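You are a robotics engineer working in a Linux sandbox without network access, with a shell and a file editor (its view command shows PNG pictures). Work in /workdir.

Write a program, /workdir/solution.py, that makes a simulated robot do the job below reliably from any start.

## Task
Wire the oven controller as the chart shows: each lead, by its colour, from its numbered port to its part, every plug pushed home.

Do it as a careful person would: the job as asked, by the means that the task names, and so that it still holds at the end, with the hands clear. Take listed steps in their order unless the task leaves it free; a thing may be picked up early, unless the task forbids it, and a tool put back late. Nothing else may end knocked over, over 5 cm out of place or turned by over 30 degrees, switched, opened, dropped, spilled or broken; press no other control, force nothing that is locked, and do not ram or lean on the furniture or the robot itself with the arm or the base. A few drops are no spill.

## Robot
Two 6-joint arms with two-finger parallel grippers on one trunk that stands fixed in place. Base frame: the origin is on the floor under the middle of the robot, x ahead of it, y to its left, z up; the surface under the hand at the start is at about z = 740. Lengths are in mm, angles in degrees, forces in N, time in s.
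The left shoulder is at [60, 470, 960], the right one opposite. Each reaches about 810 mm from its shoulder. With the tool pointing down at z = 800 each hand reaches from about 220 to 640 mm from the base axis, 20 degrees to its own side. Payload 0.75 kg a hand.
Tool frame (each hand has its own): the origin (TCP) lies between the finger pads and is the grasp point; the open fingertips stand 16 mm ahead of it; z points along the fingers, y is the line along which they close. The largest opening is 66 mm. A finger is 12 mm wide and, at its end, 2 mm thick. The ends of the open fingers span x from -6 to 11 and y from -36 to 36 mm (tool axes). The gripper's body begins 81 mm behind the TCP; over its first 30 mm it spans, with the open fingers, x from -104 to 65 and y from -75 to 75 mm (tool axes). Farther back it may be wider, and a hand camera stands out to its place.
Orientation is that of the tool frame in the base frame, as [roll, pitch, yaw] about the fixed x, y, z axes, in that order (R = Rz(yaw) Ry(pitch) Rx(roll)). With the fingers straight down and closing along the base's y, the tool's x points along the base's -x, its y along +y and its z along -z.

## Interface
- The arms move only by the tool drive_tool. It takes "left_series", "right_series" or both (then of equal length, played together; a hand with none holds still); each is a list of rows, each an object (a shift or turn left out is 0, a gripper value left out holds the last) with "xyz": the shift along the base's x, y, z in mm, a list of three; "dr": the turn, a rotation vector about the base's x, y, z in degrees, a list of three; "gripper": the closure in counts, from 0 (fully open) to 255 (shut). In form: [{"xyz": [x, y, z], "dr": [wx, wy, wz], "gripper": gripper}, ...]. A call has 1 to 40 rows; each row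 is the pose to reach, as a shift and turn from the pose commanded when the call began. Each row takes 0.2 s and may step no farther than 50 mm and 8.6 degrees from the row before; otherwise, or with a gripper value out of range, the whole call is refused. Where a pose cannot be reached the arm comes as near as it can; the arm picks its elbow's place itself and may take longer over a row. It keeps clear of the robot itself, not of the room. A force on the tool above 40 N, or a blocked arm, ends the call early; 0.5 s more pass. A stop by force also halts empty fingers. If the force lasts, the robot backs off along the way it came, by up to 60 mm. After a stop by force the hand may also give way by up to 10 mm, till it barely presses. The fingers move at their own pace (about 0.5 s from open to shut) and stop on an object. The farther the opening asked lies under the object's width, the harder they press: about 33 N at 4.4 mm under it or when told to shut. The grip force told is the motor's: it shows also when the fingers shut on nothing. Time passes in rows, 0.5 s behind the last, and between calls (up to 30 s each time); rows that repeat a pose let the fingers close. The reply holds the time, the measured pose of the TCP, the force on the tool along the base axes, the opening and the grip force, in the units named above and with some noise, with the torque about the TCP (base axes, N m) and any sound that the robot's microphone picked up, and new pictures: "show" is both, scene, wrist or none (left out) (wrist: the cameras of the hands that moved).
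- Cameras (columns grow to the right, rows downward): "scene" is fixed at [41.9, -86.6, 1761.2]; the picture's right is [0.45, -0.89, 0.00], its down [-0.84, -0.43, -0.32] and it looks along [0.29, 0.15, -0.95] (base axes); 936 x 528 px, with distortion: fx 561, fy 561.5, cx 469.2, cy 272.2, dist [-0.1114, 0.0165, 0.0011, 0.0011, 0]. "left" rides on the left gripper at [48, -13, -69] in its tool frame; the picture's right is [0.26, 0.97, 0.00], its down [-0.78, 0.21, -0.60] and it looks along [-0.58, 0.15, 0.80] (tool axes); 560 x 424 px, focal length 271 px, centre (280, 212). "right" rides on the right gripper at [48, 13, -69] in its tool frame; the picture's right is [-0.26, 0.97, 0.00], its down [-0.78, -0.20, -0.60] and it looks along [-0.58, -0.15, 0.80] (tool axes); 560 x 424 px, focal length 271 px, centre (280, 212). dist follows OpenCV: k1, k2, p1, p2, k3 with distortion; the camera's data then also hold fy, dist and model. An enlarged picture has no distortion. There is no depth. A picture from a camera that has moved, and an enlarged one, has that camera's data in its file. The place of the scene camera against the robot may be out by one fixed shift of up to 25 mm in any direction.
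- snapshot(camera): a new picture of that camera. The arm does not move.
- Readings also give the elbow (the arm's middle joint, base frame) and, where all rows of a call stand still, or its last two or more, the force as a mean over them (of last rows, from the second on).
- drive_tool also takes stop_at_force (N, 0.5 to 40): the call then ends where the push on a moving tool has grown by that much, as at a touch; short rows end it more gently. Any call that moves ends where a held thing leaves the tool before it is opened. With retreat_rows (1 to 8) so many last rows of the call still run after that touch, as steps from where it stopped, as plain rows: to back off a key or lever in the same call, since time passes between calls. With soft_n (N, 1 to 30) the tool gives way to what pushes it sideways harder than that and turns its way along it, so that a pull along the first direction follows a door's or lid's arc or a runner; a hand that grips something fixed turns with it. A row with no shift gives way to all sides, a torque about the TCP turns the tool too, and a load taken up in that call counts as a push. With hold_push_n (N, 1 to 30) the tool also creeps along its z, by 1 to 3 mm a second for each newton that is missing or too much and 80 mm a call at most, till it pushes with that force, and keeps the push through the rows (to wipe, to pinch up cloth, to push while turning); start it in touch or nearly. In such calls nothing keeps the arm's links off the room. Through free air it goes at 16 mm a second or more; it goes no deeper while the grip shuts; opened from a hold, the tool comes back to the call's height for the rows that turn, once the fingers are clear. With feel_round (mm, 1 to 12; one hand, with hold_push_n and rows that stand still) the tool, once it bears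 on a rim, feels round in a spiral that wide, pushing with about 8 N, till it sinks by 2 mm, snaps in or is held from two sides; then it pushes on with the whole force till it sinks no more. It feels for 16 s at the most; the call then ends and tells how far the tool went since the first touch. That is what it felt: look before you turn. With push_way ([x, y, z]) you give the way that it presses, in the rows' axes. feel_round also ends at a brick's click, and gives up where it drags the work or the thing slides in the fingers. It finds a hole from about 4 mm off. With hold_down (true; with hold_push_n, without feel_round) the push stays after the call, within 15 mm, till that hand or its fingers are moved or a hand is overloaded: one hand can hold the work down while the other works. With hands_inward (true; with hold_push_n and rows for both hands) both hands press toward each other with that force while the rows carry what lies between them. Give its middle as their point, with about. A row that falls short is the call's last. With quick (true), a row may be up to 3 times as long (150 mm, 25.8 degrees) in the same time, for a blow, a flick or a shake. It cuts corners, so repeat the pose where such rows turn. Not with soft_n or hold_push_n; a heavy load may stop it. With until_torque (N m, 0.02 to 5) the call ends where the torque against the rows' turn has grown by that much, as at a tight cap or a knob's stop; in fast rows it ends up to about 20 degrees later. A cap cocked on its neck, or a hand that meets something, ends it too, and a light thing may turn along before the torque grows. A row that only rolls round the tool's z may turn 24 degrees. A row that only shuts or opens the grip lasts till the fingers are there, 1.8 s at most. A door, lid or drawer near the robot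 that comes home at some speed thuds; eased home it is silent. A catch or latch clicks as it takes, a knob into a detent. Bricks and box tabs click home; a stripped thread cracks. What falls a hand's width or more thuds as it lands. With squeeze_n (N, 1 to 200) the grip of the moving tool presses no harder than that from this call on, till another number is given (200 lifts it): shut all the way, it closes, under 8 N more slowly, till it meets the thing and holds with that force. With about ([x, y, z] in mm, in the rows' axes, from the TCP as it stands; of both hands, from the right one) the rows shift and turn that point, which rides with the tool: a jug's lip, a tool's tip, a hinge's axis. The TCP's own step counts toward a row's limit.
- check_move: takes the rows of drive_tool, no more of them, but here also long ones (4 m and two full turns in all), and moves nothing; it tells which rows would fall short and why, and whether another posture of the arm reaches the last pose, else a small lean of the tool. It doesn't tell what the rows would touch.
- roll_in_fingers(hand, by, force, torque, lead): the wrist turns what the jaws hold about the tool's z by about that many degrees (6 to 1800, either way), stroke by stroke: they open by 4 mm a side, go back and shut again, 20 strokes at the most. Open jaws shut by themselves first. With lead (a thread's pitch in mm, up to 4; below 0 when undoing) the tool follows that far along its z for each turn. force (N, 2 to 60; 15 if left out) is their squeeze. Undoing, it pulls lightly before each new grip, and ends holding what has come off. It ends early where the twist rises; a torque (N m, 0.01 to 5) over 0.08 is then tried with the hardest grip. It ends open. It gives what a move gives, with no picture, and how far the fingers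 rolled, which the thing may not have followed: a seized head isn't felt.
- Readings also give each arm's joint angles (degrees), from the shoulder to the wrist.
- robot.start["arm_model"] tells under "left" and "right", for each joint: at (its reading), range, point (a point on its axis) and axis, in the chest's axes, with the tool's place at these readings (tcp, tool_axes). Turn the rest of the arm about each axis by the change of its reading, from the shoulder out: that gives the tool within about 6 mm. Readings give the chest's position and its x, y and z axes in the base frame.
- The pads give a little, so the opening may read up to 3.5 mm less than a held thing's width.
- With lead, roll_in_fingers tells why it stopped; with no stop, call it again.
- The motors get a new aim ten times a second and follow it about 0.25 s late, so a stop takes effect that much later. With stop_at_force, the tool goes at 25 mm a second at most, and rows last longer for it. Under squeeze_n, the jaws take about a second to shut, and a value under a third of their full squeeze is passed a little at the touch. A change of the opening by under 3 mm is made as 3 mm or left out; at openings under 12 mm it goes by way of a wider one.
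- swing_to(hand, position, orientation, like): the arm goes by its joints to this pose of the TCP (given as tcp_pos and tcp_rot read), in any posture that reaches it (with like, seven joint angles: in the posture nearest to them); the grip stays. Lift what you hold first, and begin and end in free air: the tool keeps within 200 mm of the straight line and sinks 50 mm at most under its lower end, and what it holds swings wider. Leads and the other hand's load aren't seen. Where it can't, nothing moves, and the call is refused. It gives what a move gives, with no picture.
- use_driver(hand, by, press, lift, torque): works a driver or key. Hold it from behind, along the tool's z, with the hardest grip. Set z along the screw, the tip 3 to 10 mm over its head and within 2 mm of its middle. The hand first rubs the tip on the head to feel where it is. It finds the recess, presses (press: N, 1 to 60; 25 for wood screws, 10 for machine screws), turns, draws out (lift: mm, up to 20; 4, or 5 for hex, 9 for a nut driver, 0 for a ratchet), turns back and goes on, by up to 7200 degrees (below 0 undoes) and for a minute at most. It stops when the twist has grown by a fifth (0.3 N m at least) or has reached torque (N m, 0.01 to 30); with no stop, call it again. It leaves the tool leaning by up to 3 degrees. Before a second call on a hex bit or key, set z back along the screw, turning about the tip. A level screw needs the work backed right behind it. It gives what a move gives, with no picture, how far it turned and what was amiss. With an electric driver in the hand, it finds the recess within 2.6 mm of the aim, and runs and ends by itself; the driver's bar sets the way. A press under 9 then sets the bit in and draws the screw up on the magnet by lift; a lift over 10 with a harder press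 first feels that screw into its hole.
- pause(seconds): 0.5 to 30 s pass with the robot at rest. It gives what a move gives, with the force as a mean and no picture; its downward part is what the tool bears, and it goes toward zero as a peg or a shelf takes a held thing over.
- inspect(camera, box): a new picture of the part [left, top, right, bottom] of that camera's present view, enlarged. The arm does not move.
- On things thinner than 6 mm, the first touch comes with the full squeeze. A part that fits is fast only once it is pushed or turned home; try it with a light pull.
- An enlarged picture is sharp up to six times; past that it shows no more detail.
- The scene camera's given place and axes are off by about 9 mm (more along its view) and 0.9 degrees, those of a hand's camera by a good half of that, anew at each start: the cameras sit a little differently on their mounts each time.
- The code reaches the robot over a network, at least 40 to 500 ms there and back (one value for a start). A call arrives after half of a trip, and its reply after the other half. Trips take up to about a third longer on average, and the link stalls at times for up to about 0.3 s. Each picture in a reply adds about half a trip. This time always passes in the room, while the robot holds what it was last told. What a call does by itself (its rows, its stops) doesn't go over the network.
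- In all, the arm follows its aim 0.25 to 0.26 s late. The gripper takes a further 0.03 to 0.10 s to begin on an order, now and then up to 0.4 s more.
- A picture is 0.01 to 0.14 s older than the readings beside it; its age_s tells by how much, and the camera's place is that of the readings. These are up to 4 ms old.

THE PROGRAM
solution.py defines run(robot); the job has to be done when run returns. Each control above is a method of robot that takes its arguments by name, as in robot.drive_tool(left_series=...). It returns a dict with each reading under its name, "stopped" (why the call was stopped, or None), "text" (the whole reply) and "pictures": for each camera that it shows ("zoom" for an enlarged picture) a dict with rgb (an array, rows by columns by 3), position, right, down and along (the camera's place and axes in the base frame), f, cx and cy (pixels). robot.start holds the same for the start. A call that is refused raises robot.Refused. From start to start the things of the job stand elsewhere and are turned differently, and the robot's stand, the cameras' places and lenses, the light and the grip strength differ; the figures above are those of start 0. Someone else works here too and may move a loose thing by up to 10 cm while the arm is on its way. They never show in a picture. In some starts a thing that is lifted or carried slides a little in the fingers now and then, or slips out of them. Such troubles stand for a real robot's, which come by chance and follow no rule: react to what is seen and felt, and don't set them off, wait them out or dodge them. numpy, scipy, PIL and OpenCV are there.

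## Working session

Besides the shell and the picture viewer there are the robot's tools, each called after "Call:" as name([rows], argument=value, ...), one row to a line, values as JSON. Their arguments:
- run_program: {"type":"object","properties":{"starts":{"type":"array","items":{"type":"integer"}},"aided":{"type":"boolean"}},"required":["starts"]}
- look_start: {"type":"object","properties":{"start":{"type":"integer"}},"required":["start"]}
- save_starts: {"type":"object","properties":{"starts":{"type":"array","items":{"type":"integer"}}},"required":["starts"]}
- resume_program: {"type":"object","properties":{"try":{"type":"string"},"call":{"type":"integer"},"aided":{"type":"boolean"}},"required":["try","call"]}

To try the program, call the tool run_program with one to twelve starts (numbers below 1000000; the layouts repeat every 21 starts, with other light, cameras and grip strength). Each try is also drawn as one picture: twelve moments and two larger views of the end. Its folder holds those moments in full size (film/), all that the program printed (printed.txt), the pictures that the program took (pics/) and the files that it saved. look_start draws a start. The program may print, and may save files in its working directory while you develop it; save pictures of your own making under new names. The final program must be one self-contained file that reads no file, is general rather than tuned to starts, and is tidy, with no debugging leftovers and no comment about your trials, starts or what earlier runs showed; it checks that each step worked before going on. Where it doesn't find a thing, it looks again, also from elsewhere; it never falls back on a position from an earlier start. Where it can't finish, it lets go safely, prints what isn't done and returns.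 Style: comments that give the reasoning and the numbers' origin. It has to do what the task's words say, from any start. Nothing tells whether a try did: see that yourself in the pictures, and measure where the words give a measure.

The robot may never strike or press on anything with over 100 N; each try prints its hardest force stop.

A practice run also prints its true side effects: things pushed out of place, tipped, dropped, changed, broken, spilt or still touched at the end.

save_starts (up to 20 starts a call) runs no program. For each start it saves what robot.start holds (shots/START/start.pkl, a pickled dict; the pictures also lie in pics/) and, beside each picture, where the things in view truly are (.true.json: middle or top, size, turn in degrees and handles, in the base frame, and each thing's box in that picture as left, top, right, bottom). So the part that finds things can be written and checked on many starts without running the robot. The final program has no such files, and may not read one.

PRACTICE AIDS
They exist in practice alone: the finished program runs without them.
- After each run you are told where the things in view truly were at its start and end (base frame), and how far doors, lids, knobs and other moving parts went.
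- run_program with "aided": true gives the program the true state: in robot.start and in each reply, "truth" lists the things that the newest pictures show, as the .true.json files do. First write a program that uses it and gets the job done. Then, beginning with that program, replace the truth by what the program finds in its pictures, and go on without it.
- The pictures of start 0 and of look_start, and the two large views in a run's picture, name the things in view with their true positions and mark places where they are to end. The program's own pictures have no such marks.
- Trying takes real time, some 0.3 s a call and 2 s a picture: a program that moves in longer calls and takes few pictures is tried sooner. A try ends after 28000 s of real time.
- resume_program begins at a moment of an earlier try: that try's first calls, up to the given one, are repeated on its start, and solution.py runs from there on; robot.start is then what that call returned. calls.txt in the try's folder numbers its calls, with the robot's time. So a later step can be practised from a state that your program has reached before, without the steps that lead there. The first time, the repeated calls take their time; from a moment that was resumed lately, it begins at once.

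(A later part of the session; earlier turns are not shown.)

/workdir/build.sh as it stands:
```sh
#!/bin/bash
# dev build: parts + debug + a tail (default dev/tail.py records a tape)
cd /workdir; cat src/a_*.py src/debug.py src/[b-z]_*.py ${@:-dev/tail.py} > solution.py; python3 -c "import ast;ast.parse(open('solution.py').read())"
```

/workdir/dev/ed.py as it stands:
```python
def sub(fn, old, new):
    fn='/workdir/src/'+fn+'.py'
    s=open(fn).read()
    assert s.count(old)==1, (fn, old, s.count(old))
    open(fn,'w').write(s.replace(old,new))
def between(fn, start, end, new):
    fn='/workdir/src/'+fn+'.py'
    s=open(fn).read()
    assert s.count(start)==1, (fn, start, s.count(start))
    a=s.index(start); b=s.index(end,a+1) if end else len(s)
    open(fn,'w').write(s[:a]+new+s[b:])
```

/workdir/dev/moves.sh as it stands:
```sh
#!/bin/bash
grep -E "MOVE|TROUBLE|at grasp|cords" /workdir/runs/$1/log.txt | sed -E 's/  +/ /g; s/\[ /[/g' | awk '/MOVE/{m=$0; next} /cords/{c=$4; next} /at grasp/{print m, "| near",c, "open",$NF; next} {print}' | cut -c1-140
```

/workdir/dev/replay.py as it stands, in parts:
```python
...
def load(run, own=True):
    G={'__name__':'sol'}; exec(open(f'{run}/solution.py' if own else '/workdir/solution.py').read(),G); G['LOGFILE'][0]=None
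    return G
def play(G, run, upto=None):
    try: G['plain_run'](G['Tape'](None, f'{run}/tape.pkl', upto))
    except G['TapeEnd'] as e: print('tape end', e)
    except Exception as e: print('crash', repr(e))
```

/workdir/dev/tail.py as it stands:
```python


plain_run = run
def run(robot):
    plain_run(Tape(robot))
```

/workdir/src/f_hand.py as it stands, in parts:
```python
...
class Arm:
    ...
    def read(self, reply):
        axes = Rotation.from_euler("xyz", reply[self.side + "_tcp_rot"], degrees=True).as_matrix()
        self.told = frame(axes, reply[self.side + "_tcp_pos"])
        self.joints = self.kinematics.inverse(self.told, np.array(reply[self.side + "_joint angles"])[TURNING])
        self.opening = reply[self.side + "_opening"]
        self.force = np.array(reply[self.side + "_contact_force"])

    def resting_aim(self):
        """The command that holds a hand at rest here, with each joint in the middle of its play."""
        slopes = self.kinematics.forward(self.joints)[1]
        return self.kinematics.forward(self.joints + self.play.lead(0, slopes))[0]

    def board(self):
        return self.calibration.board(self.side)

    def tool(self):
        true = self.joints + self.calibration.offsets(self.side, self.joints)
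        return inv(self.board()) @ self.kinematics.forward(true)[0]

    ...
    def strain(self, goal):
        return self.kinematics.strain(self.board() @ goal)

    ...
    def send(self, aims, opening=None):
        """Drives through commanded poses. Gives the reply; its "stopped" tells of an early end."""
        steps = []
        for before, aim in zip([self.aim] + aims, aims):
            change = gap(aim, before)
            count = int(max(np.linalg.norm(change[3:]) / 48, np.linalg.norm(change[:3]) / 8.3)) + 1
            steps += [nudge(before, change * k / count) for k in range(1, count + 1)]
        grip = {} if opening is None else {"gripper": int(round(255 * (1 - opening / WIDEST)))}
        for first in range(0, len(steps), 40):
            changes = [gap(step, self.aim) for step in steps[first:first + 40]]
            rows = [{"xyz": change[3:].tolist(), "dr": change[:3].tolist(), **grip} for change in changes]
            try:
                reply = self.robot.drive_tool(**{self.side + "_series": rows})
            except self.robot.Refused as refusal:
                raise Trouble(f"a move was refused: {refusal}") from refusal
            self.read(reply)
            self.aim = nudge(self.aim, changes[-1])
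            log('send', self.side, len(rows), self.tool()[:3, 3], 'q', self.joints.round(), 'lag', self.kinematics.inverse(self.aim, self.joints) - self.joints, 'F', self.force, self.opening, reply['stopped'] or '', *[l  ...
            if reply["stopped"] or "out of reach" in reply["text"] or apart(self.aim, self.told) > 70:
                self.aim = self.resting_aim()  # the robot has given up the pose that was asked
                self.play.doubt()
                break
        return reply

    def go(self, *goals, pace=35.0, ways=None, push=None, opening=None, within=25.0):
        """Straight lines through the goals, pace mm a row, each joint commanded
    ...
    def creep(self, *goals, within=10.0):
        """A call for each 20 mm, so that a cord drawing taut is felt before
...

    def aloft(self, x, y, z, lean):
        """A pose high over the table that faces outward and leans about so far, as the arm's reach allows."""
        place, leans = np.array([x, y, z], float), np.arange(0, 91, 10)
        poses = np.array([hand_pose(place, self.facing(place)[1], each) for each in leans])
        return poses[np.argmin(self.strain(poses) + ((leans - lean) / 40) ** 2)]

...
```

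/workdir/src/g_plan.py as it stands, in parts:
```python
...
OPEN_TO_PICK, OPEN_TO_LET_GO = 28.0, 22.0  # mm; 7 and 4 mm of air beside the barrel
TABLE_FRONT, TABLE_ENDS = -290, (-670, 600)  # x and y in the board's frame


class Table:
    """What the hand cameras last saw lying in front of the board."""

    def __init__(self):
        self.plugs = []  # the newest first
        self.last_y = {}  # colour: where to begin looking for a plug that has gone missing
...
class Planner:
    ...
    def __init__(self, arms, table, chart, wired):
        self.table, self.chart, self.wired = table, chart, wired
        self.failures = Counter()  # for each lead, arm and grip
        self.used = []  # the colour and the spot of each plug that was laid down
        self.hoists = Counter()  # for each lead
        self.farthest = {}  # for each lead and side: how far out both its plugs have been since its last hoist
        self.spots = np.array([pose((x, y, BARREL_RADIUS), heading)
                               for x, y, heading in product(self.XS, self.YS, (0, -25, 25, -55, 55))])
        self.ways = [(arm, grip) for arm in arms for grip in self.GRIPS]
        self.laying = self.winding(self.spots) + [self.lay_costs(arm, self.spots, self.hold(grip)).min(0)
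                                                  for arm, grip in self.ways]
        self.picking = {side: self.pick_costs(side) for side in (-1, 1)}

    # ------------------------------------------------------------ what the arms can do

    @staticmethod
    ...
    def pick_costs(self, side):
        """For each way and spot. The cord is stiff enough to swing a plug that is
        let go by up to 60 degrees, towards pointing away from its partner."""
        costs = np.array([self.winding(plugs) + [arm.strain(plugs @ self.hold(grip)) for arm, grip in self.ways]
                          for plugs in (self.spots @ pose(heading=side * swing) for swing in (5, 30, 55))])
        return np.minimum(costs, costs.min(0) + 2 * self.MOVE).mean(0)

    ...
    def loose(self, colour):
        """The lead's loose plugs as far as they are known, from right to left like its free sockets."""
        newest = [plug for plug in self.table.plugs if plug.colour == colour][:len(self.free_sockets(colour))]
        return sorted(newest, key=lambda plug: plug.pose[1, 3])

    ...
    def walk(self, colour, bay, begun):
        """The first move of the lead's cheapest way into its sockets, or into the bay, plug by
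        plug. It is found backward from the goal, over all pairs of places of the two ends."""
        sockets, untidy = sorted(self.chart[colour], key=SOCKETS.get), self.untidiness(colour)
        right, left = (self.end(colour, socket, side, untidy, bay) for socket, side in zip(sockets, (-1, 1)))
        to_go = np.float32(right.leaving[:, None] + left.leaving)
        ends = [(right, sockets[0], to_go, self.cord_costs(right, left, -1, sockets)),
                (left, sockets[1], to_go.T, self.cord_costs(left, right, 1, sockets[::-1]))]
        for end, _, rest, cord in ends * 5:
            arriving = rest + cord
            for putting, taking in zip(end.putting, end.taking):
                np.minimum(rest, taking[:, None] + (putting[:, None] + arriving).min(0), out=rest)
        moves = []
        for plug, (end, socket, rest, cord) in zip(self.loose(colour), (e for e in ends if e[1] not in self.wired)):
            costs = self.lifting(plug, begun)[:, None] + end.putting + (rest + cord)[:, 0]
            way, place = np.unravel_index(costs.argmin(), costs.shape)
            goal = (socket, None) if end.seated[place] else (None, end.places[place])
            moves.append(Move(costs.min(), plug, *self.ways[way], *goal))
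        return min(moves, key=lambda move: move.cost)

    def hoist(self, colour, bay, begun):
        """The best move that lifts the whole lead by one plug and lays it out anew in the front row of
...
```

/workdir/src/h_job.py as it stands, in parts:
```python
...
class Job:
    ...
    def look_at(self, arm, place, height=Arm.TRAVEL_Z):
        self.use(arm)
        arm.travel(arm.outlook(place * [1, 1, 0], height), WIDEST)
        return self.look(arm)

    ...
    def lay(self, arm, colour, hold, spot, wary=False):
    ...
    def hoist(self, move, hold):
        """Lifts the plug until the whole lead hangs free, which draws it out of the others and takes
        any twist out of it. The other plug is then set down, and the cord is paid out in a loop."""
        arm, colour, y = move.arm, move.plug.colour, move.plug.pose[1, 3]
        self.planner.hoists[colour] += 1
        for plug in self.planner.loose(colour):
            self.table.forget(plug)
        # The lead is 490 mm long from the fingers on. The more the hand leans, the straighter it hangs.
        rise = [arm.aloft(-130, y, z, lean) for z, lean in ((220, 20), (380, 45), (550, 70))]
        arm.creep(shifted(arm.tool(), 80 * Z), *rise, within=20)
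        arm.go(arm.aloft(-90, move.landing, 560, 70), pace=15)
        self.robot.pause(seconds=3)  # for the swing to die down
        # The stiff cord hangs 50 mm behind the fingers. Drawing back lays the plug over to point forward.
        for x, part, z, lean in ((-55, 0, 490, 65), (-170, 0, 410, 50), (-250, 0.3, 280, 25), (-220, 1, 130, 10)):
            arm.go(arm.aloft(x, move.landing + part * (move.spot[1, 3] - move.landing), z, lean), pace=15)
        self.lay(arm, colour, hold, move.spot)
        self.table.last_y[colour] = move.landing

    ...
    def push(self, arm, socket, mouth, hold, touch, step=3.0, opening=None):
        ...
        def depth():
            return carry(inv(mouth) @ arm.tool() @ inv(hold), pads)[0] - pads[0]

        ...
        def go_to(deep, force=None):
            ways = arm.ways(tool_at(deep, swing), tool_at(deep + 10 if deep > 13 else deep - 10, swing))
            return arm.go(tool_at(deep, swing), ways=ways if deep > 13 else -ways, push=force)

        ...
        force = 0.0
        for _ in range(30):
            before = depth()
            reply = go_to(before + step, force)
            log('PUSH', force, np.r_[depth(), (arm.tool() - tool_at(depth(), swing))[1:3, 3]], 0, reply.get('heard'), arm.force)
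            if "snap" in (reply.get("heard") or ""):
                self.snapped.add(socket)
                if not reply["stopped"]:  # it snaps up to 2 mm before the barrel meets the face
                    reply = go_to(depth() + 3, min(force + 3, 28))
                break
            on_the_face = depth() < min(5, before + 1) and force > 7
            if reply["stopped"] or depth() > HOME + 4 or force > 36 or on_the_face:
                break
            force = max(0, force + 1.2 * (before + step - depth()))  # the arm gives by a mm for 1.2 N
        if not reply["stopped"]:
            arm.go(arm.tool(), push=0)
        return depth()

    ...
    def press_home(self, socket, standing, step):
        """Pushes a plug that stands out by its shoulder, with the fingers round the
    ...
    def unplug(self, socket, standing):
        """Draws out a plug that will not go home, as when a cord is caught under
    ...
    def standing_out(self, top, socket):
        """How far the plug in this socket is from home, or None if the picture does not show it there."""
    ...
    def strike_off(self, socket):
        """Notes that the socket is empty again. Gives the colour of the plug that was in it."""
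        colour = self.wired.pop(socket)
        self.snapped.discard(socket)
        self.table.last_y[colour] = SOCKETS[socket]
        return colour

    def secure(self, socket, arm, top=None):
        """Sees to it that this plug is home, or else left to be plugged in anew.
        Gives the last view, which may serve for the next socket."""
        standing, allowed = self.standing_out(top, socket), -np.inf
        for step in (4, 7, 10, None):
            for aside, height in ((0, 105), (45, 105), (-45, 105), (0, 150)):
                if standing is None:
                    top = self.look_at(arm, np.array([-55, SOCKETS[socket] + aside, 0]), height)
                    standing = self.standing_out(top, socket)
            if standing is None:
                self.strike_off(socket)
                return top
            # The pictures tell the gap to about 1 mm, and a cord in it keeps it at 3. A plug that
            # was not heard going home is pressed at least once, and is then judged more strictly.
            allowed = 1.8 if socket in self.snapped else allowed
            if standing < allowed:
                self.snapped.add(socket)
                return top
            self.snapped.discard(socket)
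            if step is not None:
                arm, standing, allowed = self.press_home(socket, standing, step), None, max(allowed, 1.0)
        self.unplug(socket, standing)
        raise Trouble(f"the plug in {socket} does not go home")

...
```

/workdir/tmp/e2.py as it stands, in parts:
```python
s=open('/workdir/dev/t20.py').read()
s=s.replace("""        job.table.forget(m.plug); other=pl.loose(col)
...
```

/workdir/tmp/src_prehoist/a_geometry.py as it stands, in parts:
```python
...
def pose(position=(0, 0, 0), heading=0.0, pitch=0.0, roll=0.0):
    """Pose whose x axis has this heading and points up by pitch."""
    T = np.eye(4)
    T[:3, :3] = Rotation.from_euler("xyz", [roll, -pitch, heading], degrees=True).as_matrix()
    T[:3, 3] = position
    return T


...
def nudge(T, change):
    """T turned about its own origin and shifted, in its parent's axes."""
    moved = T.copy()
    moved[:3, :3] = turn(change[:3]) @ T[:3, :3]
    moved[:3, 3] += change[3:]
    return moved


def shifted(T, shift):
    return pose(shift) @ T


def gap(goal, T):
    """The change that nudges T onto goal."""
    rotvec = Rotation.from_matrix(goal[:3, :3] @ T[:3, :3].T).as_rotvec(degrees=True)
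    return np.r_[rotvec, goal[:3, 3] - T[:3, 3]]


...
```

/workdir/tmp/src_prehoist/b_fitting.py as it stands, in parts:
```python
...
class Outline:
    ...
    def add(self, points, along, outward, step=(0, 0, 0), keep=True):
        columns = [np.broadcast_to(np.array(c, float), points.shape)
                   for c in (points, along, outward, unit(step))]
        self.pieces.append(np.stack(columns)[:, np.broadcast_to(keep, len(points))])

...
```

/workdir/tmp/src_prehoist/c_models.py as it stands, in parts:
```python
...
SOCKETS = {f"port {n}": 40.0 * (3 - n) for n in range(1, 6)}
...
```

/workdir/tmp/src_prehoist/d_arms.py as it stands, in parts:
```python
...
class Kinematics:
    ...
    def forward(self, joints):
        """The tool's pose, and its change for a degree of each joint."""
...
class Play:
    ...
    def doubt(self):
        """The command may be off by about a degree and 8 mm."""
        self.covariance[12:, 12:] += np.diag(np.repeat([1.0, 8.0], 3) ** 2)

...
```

```bash
cd /workdir; cat > tmp/e1.py <<'EOF'
exec(open('/workdir/dev/ed.py').read())
sub('f_hand', '''                self.aim = self.resting_aim()  # the robot has given up the pose that was asked
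                self.play.doubt()
                break
        return reply
''', '''                self.lose_aim()
                break
        return reply

    def lose_aim(self):
        """The robot has given up the pose that was asked, so the rows count from about where the hand is."""
        self.aim = self.resting_aim()
        self.play.doubt()

    def ease_off(self):
        """Takes a push back, 12 mm of command at a time. The robot may give up a blocked pose between calls,
        without a word, and going on would then pull. A command 28 mm ahead that still holds shows as 5 N or more."""
        for _ in range(5):
            ahead = gap(self.aim, self.resting_aim())
            far = np.linalg.norm(ahead[3:])
            if far > 28 and -self.force @ ahead[3:] / far < 2:
                self.lose_aim()
            elif far > 28:
                self.send([nudge(self.aim, -ahead * 12 / far)] * 2)
        self.go(self.tool(), push=0)
''')
sub('h_job', '''            arm.go(arm.tool(), push=0)
        return depth()''', '''            arm.ease_off()
        return depth()''')
sub('g_plan', '''CORD''' if False else '''TABLE_FRONT, TABLE_ENDS = -290, (-670, 600)  # x and y in the board's frame
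''', '''TABLE_FRONT, TABLE_ENDS = -290, (-670, 600)  # x and y in the board's frame
# The hand's x, z and lean in a hoist. The lead is 490 mm long from the fingers on, and the more the hand
# leans, the straighter it hangs. Being stiff, it hangs 50 mm behind the fingers. Drawing back while
# paying out lays the far plug over so that it points forward.
RISING = ((-130, 220, 20), (-130, 380, 45), (-130, 550, 70))
CROSSING = (-90, 560, 70)
PAYING_OUT = ((-55, 490, 65), (-170, 410, 50), (-250, 280, 25), (-220, 130, 10))
''')
sub('g_plan', '''        self.picking = {side: self.pick_costs(side) for side in (-1, 1)}
''', '''        self.picking = {side: self.pick_costs(side) for side in (-1, 1)}
        self.hanging = {arm: np.array([max(arm.strain(arm.aloft(y, *stage)) for stage in (CROSSING, PAYING_OUT[0]))
                                       for y in self.YS]) for arm in arms}
''')
sub('f_hand', '''def aloft(self, x, y, z, lean):''', '''def aloft(self, y, x, z, lean):''')
sub('g_plan', '''        moves = []
        for plug in self.loose(colour):
            # Held back to front, the cord would hang down ahead of the hand, over the board.
            lifting = np.where([grip[1] for _, grip in self.ways], np.inf, self.lifting(plug, begun))
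            costs = lifting[:, None, None] + laying + np.abs(ys - plug.pose[1, 3]) / 300
''', '''        laying += np.array([self.hanging[arm] for arm, _ in self.ways])[:, None]
        moves = []
        for plug in self.loose(colour):
            # Held back to front, the cord would hang down ahead of the hand, over the board.
            rising = [np.inf if grip[1] else arm.strain(arm.aloft(plug.pose[1, 3], *RISING[-1])) for arm, grip in self.ways]
            costs = (self.lifting(plug, begun) + rising)[:, None, None] + laying + np.abs(ys - plug.pose[1, 3]) / 300
''')
between('h_job', '''        # The lead is 490 mm long''', '''        self.lay(arm, colour, hold, move.spot)
''', '''        arm.creep(shifted(arm.tool(), 80 * Z), *(arm.aloft(y, *stage) for stage in RISING), within=20)
        arm.go(arm.aloft(move.landing, *CROSSING), pace=15)
        self.robot.pause(seconds=3)  # for the swing to die down
        for part, stage in zip((0, 0, 0.3, 1), PAYING_OUT):
            arm.go(arm.aloft(move.landing + part * (move.spot[1, 3] - move.landing), *stage), pace=15)
''')
s=open('/workdir/dev/t20.py').read()
a=s.index("st=max("); b=s.index("\n",a)
s=s[:a]+"st=max([m.arm.strain(m.arm.aloft(m.plug.pose[1,3],*a)) for a in RISING]+[m.arm.strain(m.arm.aloft(m.landing,*a)) for a in (CROSSING,*PAYING_OUT[:3])])"+s[b:]
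open('/workdir/dev/t20.py','w').write(s)
EOF
python3 tmp/e1.py; ./build.sh; python3 dev/t20.py 3 4 18 19 9 | cut -c1-900;  for r in 47 58; do echo == $r; dev/moves.sh 027_start$r | grep -A1 HOIST; done
```

```text
3 board [495.  21.]: | *g-377R8>(-112,-564,0) H-444[0.0] *g-412R0>(-112,-468,0) | *w182L8>(-112,276,0) H156[0.0] *w179L0>(-112,228,0) | *y-209R8>(-112,-372,0) H-252[0.0] | b-75R30>(-112,-180,0) H-60[0.1] b-63L30>1 b-180R25>GAS | y-372R0>(-172,-300,0) y-249R30>(-112,12,0) y-300R30>4 y12L25>SONDA | w228L0>(-232,-36,0) w276L30>(-112,12,-25) w-36R15r>(-112,-300,0) w12R30>5 w-300R20>ALARME | r320L0>(-112,132,0) H252[0.0] r132L15>(-212,-36,0) r284L30>3 r-36R20>FAISCA | g-468R0>(-212,-252,0) g-564R0>(-192,-324,0) g-252R0>(-232,-12,0) g-324R0>(-192,-84,-25) g-12L15r>(-132,228,0) g-84L25>2 g228L25>FONTE 28 moves 6 s
4 board [497.  14.]: | *g-384R20>(-112,-612,0) H-492[0.0] *g-484R0>(-112,-564,0) | *y-259R8>(-112,-516,0) H-396[0.0] | *w47L15>(-112,180,0) H60[0.1] *w43L30>(-112,132,25) | b-65R15>(-112,-180,0) H-60[0.1] b-85R25>(-192,36,0) b36L25>1 b-180R25>GAS | w132L15>(-212,-132,-25) w180L30>(-112,-36,0) w-36R25>5 w-132R20>ALARME | r235L8>(-112,12,0) H132[0.0] r12L15>(-212,-60,-25) r103L30>3 r-60R20>FAISCA | y-427R0>(-212,-252,0) y-516R0>(-192,-324,-25) y-252R0r>(-212,12,25) y-324R25>4 y12L20>SONDA | g-564R0>(-212,-300,0) g-612R0>(-172,-372,-25) g-300R0>(-232,-36,0) g-372R0>(-212,-132,-25) g-36L15r>(-112,132,0) g-132L20>2 g132L25>FONTE 29 moves 7 s
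18 board [544.  77.]: | *g-399R0>(-112,-612,0) H-492[0.0] *g-471R0>(-112,-564,0) | *y-172R8>(-112,-516,0) H-396[0.1] *y-401R8>(-112,-468,0) | b31L30>(-112,-84,0) H36[0.0] b-84R30>GAS b59L25>1 | w136L20>(-112,12,0) H132[0.0] w12L25>(-212,-132,0) w151L30>5 w-132R20>ALARME | r281L15>(-112,12,0) H132[0.0] r12L30>(-232,-132,0) r109L30>3 r-132R25>FAISCA | y-468R0>(-212,-252,0) y-516R0>(-192,-324,-25) y-252R30>(-212,12,25) y-324R30>(-212,-36,25) y12L25>SONDA y-36L30>4 | g-564R0>(-212,-324,0) g-612R0>(-192,-396,0) g-324R8>(-232,-84,0) g-396R0>(-212,-156,0) g-84L15r>(-112,132,0) g-156L30>2 g132L20>FONTE 28 moves 6 s
19 board [549. 119.]: | *g-374R0>(-112,-564,0) H-444[0.0] | *r261L0>(-112,468,0) H348[0.0] | *w90L8>(-112,372,0) H252[0.0] | *r337L0>(-112,420,0) | *y-191R15>(-112,-372,0) H-252[0.0] | b-22L30>(-112,-84,0) H36[0.1] b-84R30>GAS b48L25>1 | y-238R30>(-232,-60,0) y-372R30>(-112,-108,25) y-60L20>SONDA y-108L30>4 | w234L15>(-112,108,0) w372L0>(-172,204,25) w108L15>(-212,-132,0) w204L30>5 w-132R25>ALARME | g-449R8>(-112,-252,0) g-564R0>(-192,-396,0) g-252R30>(-232,-84,0) g-396R8>(-212,-156,-25) g-84L15>(-112,132,0) g-156L25>2 g132L20>FONTE | r420L0>(-112,132,-25) r468L0>(-112,228,25) r132L15>(-232,-84,25) r228L30>3 r-84R25>FAISCA 29 moves 7 s
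9 board [543. 127.]: | *g-364R0>(-112,-612,0) H-492[0.0] *g-474R0>(-112,-564,-25) | *y-250R8>(-112,-516,0) H-396[0.0] | *w85L8>(-112,228,0) H108[0.0] *w108L0>(-112,180,0) | b-39L25>(-112,60,0) H-60[0.2] b-85R30>GAS b60L25>1 | w180L0>(-212,-108,25) w228L30>5 w-108R25>ALARME | r277L8>(-112,12,0) H132[0.0] r12L30>(-232,-156,0) r106L30>3 r-156R25>FAISCA | y-426R0>(-232,-180,55) y-516R0>(-232,-276,-25) y-180L15r>(-232,12,0) y-276L30>4 y12L20>SONDA | g-564R0>(-212,-348,0) g-612R0>(-172,-420,0) g-348R8>(-232,-108,0) g-420R8>(-212,-180,0) g-108L15r>(-112,108,0) g-180L30>2 g108L20>FONTE 27 moves 6 s
rss MB 232.62890625
== 47
[20 27s] MOVE green [-83.93 -309.28 -24.16] right (0, 0) [-112. -612. 0.] 3.42 (-1, 549) HOIST -492.0 | near True open 12.6
[84 116s] MOVE green [-117.89 -508.35 6.32] right (0, 0) [-112. -564. 0.] 2.36 (-1, 549)  | near False open 12.6
[101 136s] MOVE yellow [-109.95 -168.7 24.63] right (0, 0) [-112. -516. 0.] 2.92 (-1, 445) HOIST -396.0 | near False open 12.6
[168 223s] MOVE yellow [-123.17 -406.57 30.35] right (0, 0) [-112. -444. 25.] 4.13 (-1, 445)  | near False open 12.6
[186 244s] MOVE blue [-56.59 -40.01 2.31] right (30, 0) [-112. -180. 0.] 0.19 None HOIST -60.0 | near True open 12.2
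[253 335s] MOVE blue [-148.99 -88.66 58.45] right (15, 0) [-192. 12. 0.] 6.8 None  | near True open 12.6
--
[381 508s] MOVE white [-58.04 116.68 -15.77] left (25, 0) [-112. -108. 0.] 2.53 None HOIST -228.0 | near False open 12.2
[447 584s] TROUBLE the left hand was held back
--
[617 797s] MOVE red [-65.22 228.92 -1.1 ] left (15, 0) [-112. 108. 0.] 2.64 None HOIST 228.0 | near False open 12.6
[678 879s] MOVE red [-113.06 108.24 -0.83] left (15, 0) [-212. -84. -25.] 9.27 None  | near False open 12.6
== 58
[20 30s] MOVE green [-81.71 -379.68 21.17] right (0, 0) [-112. -612. 0.] 2.85 (-1, 549) HOIST -492.0 | near False open 12.5
[82 118s] MOVE red [-83.6 362.26 6.93] left (0, 0) [-112. 468. 0.] 0.58 (1, 339) HOIST 348.0 | near False open 12.5
[147 211s] MOVE white [-104.32 96.17 8.05] left (8, 0) [-112. 324. 0.] 2.27 (1, 235) HOIST 204.0 | near False open 12.5
[211 308s] MOVE yellow [-35.94 -177.27 34.54] right (30, 0) [-112. -372. 0.] 1.12 (-1, 245) HOIST -252.0 | near True open 12.5
[279 411s] MOVE blue [-125.71 -53.97 -41.71] left (15, 0) [-112. 60. 0.] -0.38 None HOIST -60.0 | near False open 12.5
[341 502s] MOVE blue [-147.01 -38.66 -52.54] left (15, 0) [-192. -132. 25.] 7.72 None  | near False open 12.5
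```

View /workdir/runs/027_start58/film.png

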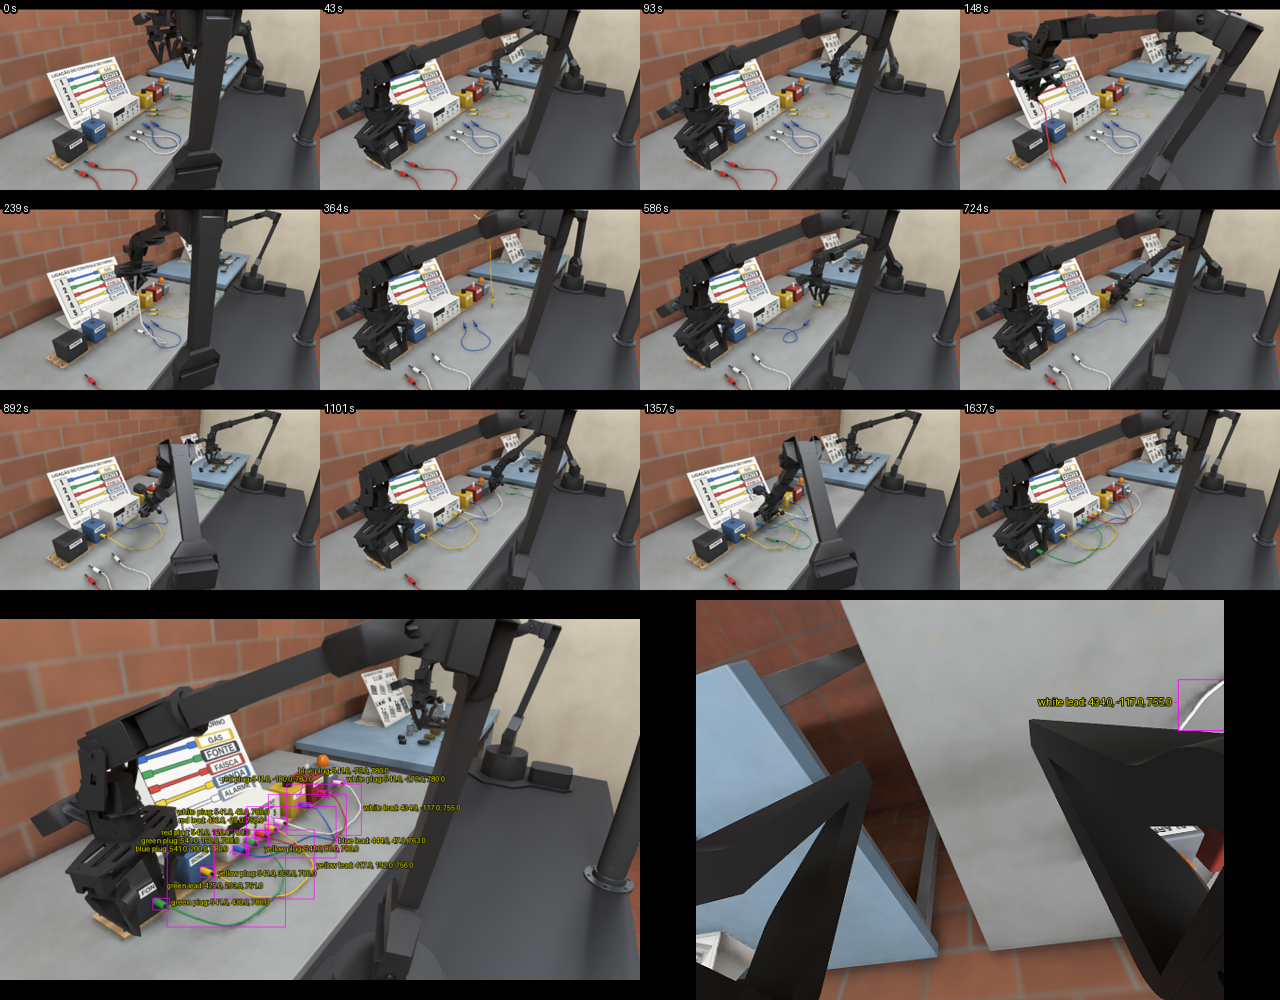

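```bash
cd /workdir; awk '{n=substr($1,2)+0; if(n>=750&&n<=814)print}' runs/027_start81/log.txt | grep -E "PUSH|seat|swing|entry" | sed -E 's/  +/ /g; s/\[ /[/g' | cut -c1-120; cat > dev/ends.py <<'EOF'
# true depth of every plug at the end of each run (last truth in the tape that lists it)
import sys,pickle,glob,numpy as np
for run in sorted(sum((glob.glob(f'runs/{p}*') for p in sys.argv[1:]),[])):
    last={}
    for part in sorted(glob.glob(run+'/tape*.pkl'))[-2:]:
        with open(part,'rb') as f:
            while True:
                try: name,kw,r=pickle.load(f)
                except EOFError: break
                for t in r.get('truth') or []:
                    if 'plug' in t['name'] and abs(t['centre'][2]-780)<3: last[t['name'][0],round(t['centre'][1]/5)*5]=t['centre'][0]
    print(run[5:],*[f'{k[0]}{v:.1f}' for k,v in sorted(last.items())])
EOF
python3 dev/ends.py 027 024
```

```text
[772 1087s] entry SONDA 0.03 0
[774 1089s] swing (-0.5, 0.42) 9.21
[778 1094s] PUSH 0.0 [1.11 -0.53 -0. ] 0 None [-13.3 7.8 2.2]
[779 1095s] PUSH 0 [2.74 -0.26 -0.02] 0 None [-15.5 8.2 4.8]
[780 1096s] PUSH 1.64 [2.9 -0.4 -0.02] 0 None [-17.5 4.7 7.5]
[781 1097s] PUSH 5.04 [3.13 -0.51 -0.41] 0 None [-26.2 9.2 8.5]
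[782 1098s] PUSH 8.38 [8.79 0.35 0.79] 0 None [-13.8 3.3 1.5]
[783 1099s] PUSH 5.18 [11.68 0.34 0.38] 0 None [-17.5 7.5 2.5]
[784 1101s] PUSH 5.31 [14.1 0.32 0.8 ] 0 None [3.7 -6.5 -6.9]
[785 1102s] PUSH 6.01 [16.57 0.36 -0.14] 0 None [5.6 -7.8 -7.4]
[786 1103s] PUSH 6.64 [18.36 0.28 -0.61] 0 None [1.9 -6. -0.4]
[787 1104s] PUSH 8.09 [18.87 0.31 -1.17] 0 None [-14.5 -0.9 16.6]
[788 1105s] PUSH 11.08 [18.79 0.02 -1.32] 0 None [-22.5 1.8 15.5]
[789 1106s] PUSH 14.78 [18.83 0.03 -1.36] 0 None [-26.8 2.2 15.5]
[790 1107s] PUSH 18.34 [21.05 -0.02 -0.93] 0 None [-23.8 2.6 9.6]
[791 1108s] PUSH 19.26 [25.79 0.05 -0.64] 0 None [-13.8 -3.1 7.9]
[792 1110s] PUSH 17.18 [27.73 0.28 -1.68] 0 None [-21.1 -1. 15.1]
[793 1111s] PUSH 18.45 [31.21 0.04 -1.84] 0 None [-15.3 -1.1 7.8]
[794 1112s] PUSH 17.88 [33.88 0.07 -1.96] 0 None [-20.9 -1.1 14.2]
[799 1118s] seat SONDA 1.42
[802 1123s] swing (-0.5, 0.2) 16.36
[807 1129s] PUSH 0.0 [26.38 0.28 -5.2 ] 0 None [2.9 -3.6 3.5]
[808 1130s] PUSH 4.0 [26.55 -0.09 -5.33] 0 snap [-2.8 -1.1 3.9]
[814 1137s] seat SONDA 1.01
024_start100 b541.0 b541.0 g541.0 g541.0 r541.0 r541.0 w541.0 w541.0 y541.0 y319.0 y541.0
024_start75 b491.0 b491.0 g491.0 g491.0 r491.0 r491.0 w445.0 w491.0 w330.0 w491.0 y491.0 y491.0
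024_start77 b541.0 b541.0 g541.0 g541.0 r541.0 r541.0 w541.0 w541.0 y541.0 y541.0
024_start80 b491.0 b491.0 g491.0 g491.0 r491.0 r306.0 r341.0 r491.0 w491.0 w491.0 y491.0 y491.0
024_start81 b541.0 b541.0 g296.0 g541.0 g485.0 g541.0 r541.0 r541.0 w541.0 w538.0 y538.0 y540.0
024_start82 b541.0 b541.0 g541.0 g541.0 r541.0 r541.0 w541.0 w541.0 y541.0 y541.0
024_start84 b491.0 b491.0 g491.0 g491.0 r491.0 r491.0 w491.0 w491.0 y491.0 y491.0
024_start85 b541.0 b541.0 g495.0 g541.0 g541.0 r541.0 r541.0 w541.0 w541.0 y541.0 y494.0 y541.0
024_start86 b541.0 b541.0 g298.0 g487.0 g541.0 g541.0 r541.0 r541.0 w541.0 w541.0 y541.0 y541.0
024_start89 b491.0 b491.0 g317.0 g491.0 g304.0 g491.0 r491.0 r491.0 w491.0 w491.0 y317.0 y491.0 y263.0 y491.0
024_start91 b491.0 b491.0 g351.0 g491.0 g491.0 r491.0 r491.0 w491.0 w491.0 y491.0 y491.0
024_start92 b541.0 b541.0 g487.0 g541.0 g303.0 g541.0 r541.0 r541.0 w541.0 w541.0 y346.0 y541.0 y541.0
027_start42 b491.0 b491.0 g491.0 g491.0 r445.0 r491.0 r491.0 r440.0 w491.0 w491.0 y491.0 y491.0
027_start47 b491.0 b491.0 g491.0 g338.0 g491.0 r491.0 r491.0 w491.0 w491.0 y491.0 y491.0
027_start58 b541.0 b541.0 g314.0 g541.0 g541.0 r541.0 r541.0 w541.0 w541.0 y541.0 y541.0
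027_start81 b541.0 b541.0 g269.0 g541.0 g541.0 r541.0 r541.0 w541.0 w541.0 y495.0 y541.0 y539.0
```

```bash
cd /workdir; for r in runs/027_* runs/024_*; do echo -n "${r:5}: "; grep -h "PUSH.*snap" $r/log.txt | awk '{printf "%.0f ", $4}'; echo; done; cat > tmp/e1.py <<'EOF'
exec(open('/workdir/dev/ed.py').read())
sub('h_job', '''reply = go_to(depth() + 3, min(force + 3, 28))''', '''reply = go_to(depth() + 3, np.clip(force + 3, 22, 28))''')
between('h_job', '''        standing, allowed = self.standing_out(top, socket), -np.inf''', '''        self.unplug(socket, standing)''', '''        standing, heard = self.standing_out(top, socket), False
        for presses in range(4):
            for aside, height in ((0, 105), (45, 105), (-45, 105), (0, 150)):
                if standing is None:
                    top = self.look_at(arm, np.array([-55, SOCKETS[socket] + aside, 0]), height)
                    standing = self.standing_out(top, socket)
            if standing is None:
                self.strike_off(socket)
                return top
            # The pictures tell the gap to about 1 mm, and a cord in it keeps it at 3. A plug is
            # pressed if in doubt. One that was never heard going home is judged more strictly.
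            heard = heard or socket in self.snapped
            if standing < 0.9 + 0.9 * (heard and presses > 0) and (heard or presses > 0):
                self.snapped.add(socket)
                return top
            self.snapped.discard(socket)
            if presses < 3:
                arm, standing = self.press_home(socket, standing, 4 + 3 * presses), None
''')
EOF
python3 tmp/e1.py; ./build.sh; sed -n '/def secure/,/def check_all/p' src/h_job.py
```

```text
027_start42: 14 16 10 21 10 17 15 16 27 16 
027_start47: 21 17 23 20 20 17 11 13 17 18 
027_start58: 19 15 11 21 25 16 20 19 24 13 
027_start81: 21 16 32 9 16 21 4 15 20 17 
024_start100: 13 25 22 22 24 17 17 16 15 19 
024_start75: 17 21 15 11 16 17 15 20 18 15 
024_start77: 23 16 18 13 16 21 21 21 16 13 
024_start80: 18 23 11 20 22 17 19 15 18 18 
024_start81: 20 23 17 21 17 21 36 21 30 
024_start82: 22 12 14 20 15 14 19 11 15 22 
024_start84: 12 17 19 11 21 20 16 15 15 23 
024_start85: 13 19 25 18 15 20 14 20 12 18 
024_start86: 16 19 20 16 16 18 26 13 24 11 
024_start89: 12 21 17 21 16 16 17 13 12 15 
024_start91: 11 22 20 19 16 19 16 18 16 21 
024_start92: 18 13 15 14 22 14 21 15 16 15 
    def secure(self, socket, arm, top=None):
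        """Sees to it that this plug is home, or else left to be plugged in anew.
        Gives the last view, which may serve for the next socket."""
        standing, heard = self.standing_out(top, socket), False
        for presses in range(4):
            for aside, height in ((0, 105), (45, 105), (-45, 105), (0, 150)):
                if standing is None:
                    top = self.look_at(arm, np.array([-55, SOCKETS[socket] + aside, 0]), height)
                    standing = self.standing_out(top, socket)
            if standing is None:
                self.strike_off(socket)
                return top
            # The pictures tell the gap to about 1 mm, and a cord in it keeps it at 3. A plug is
            # pressed if in doubt. One that was never heard going home is judged more strictly.
            heard = heard or socket in self.snapped
            if standing < 0.9 + 0.9 * (heard and presses > 0) and (heard or presses > 0):
                self.snapped.add(socket)
                return top
            self.snapped.discard(socket)
            if presses < 3:
                arm, standing = self.press_home(socket, standing, 4 + 3 * presses), None
        self.unplug(socket, standing)
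        raise Trouble(f"the plug in {socket} does not go home")

    def check_all(self):
```

```bash
cd /workdir; cat > tmp/e1.py <<'EOF'
exec(open('/workdir/dev/ed.py').read())
sub('h_job', '''            if standing < 0.9 + 0.9 * (heard and presses > 0) and (heard or presses > 0):
''', '''            if presses:
                allowed = 1.8 if heard else 1.0
            else:
                allowed = 0.9 if heard else -np.inf
            if standing < allowed:
''')
EOF
python3 tmp/e1.py; ./build.sh; rm -rf tmp/src_028; cp -r src tmp/src_028; cp solution.py tmp/sol_028.py; df -h /workdir | tail -1; du -sh runs
```

```text
/dev/vda        252G  9.2G   72G  12% /
7.1G	runs
```

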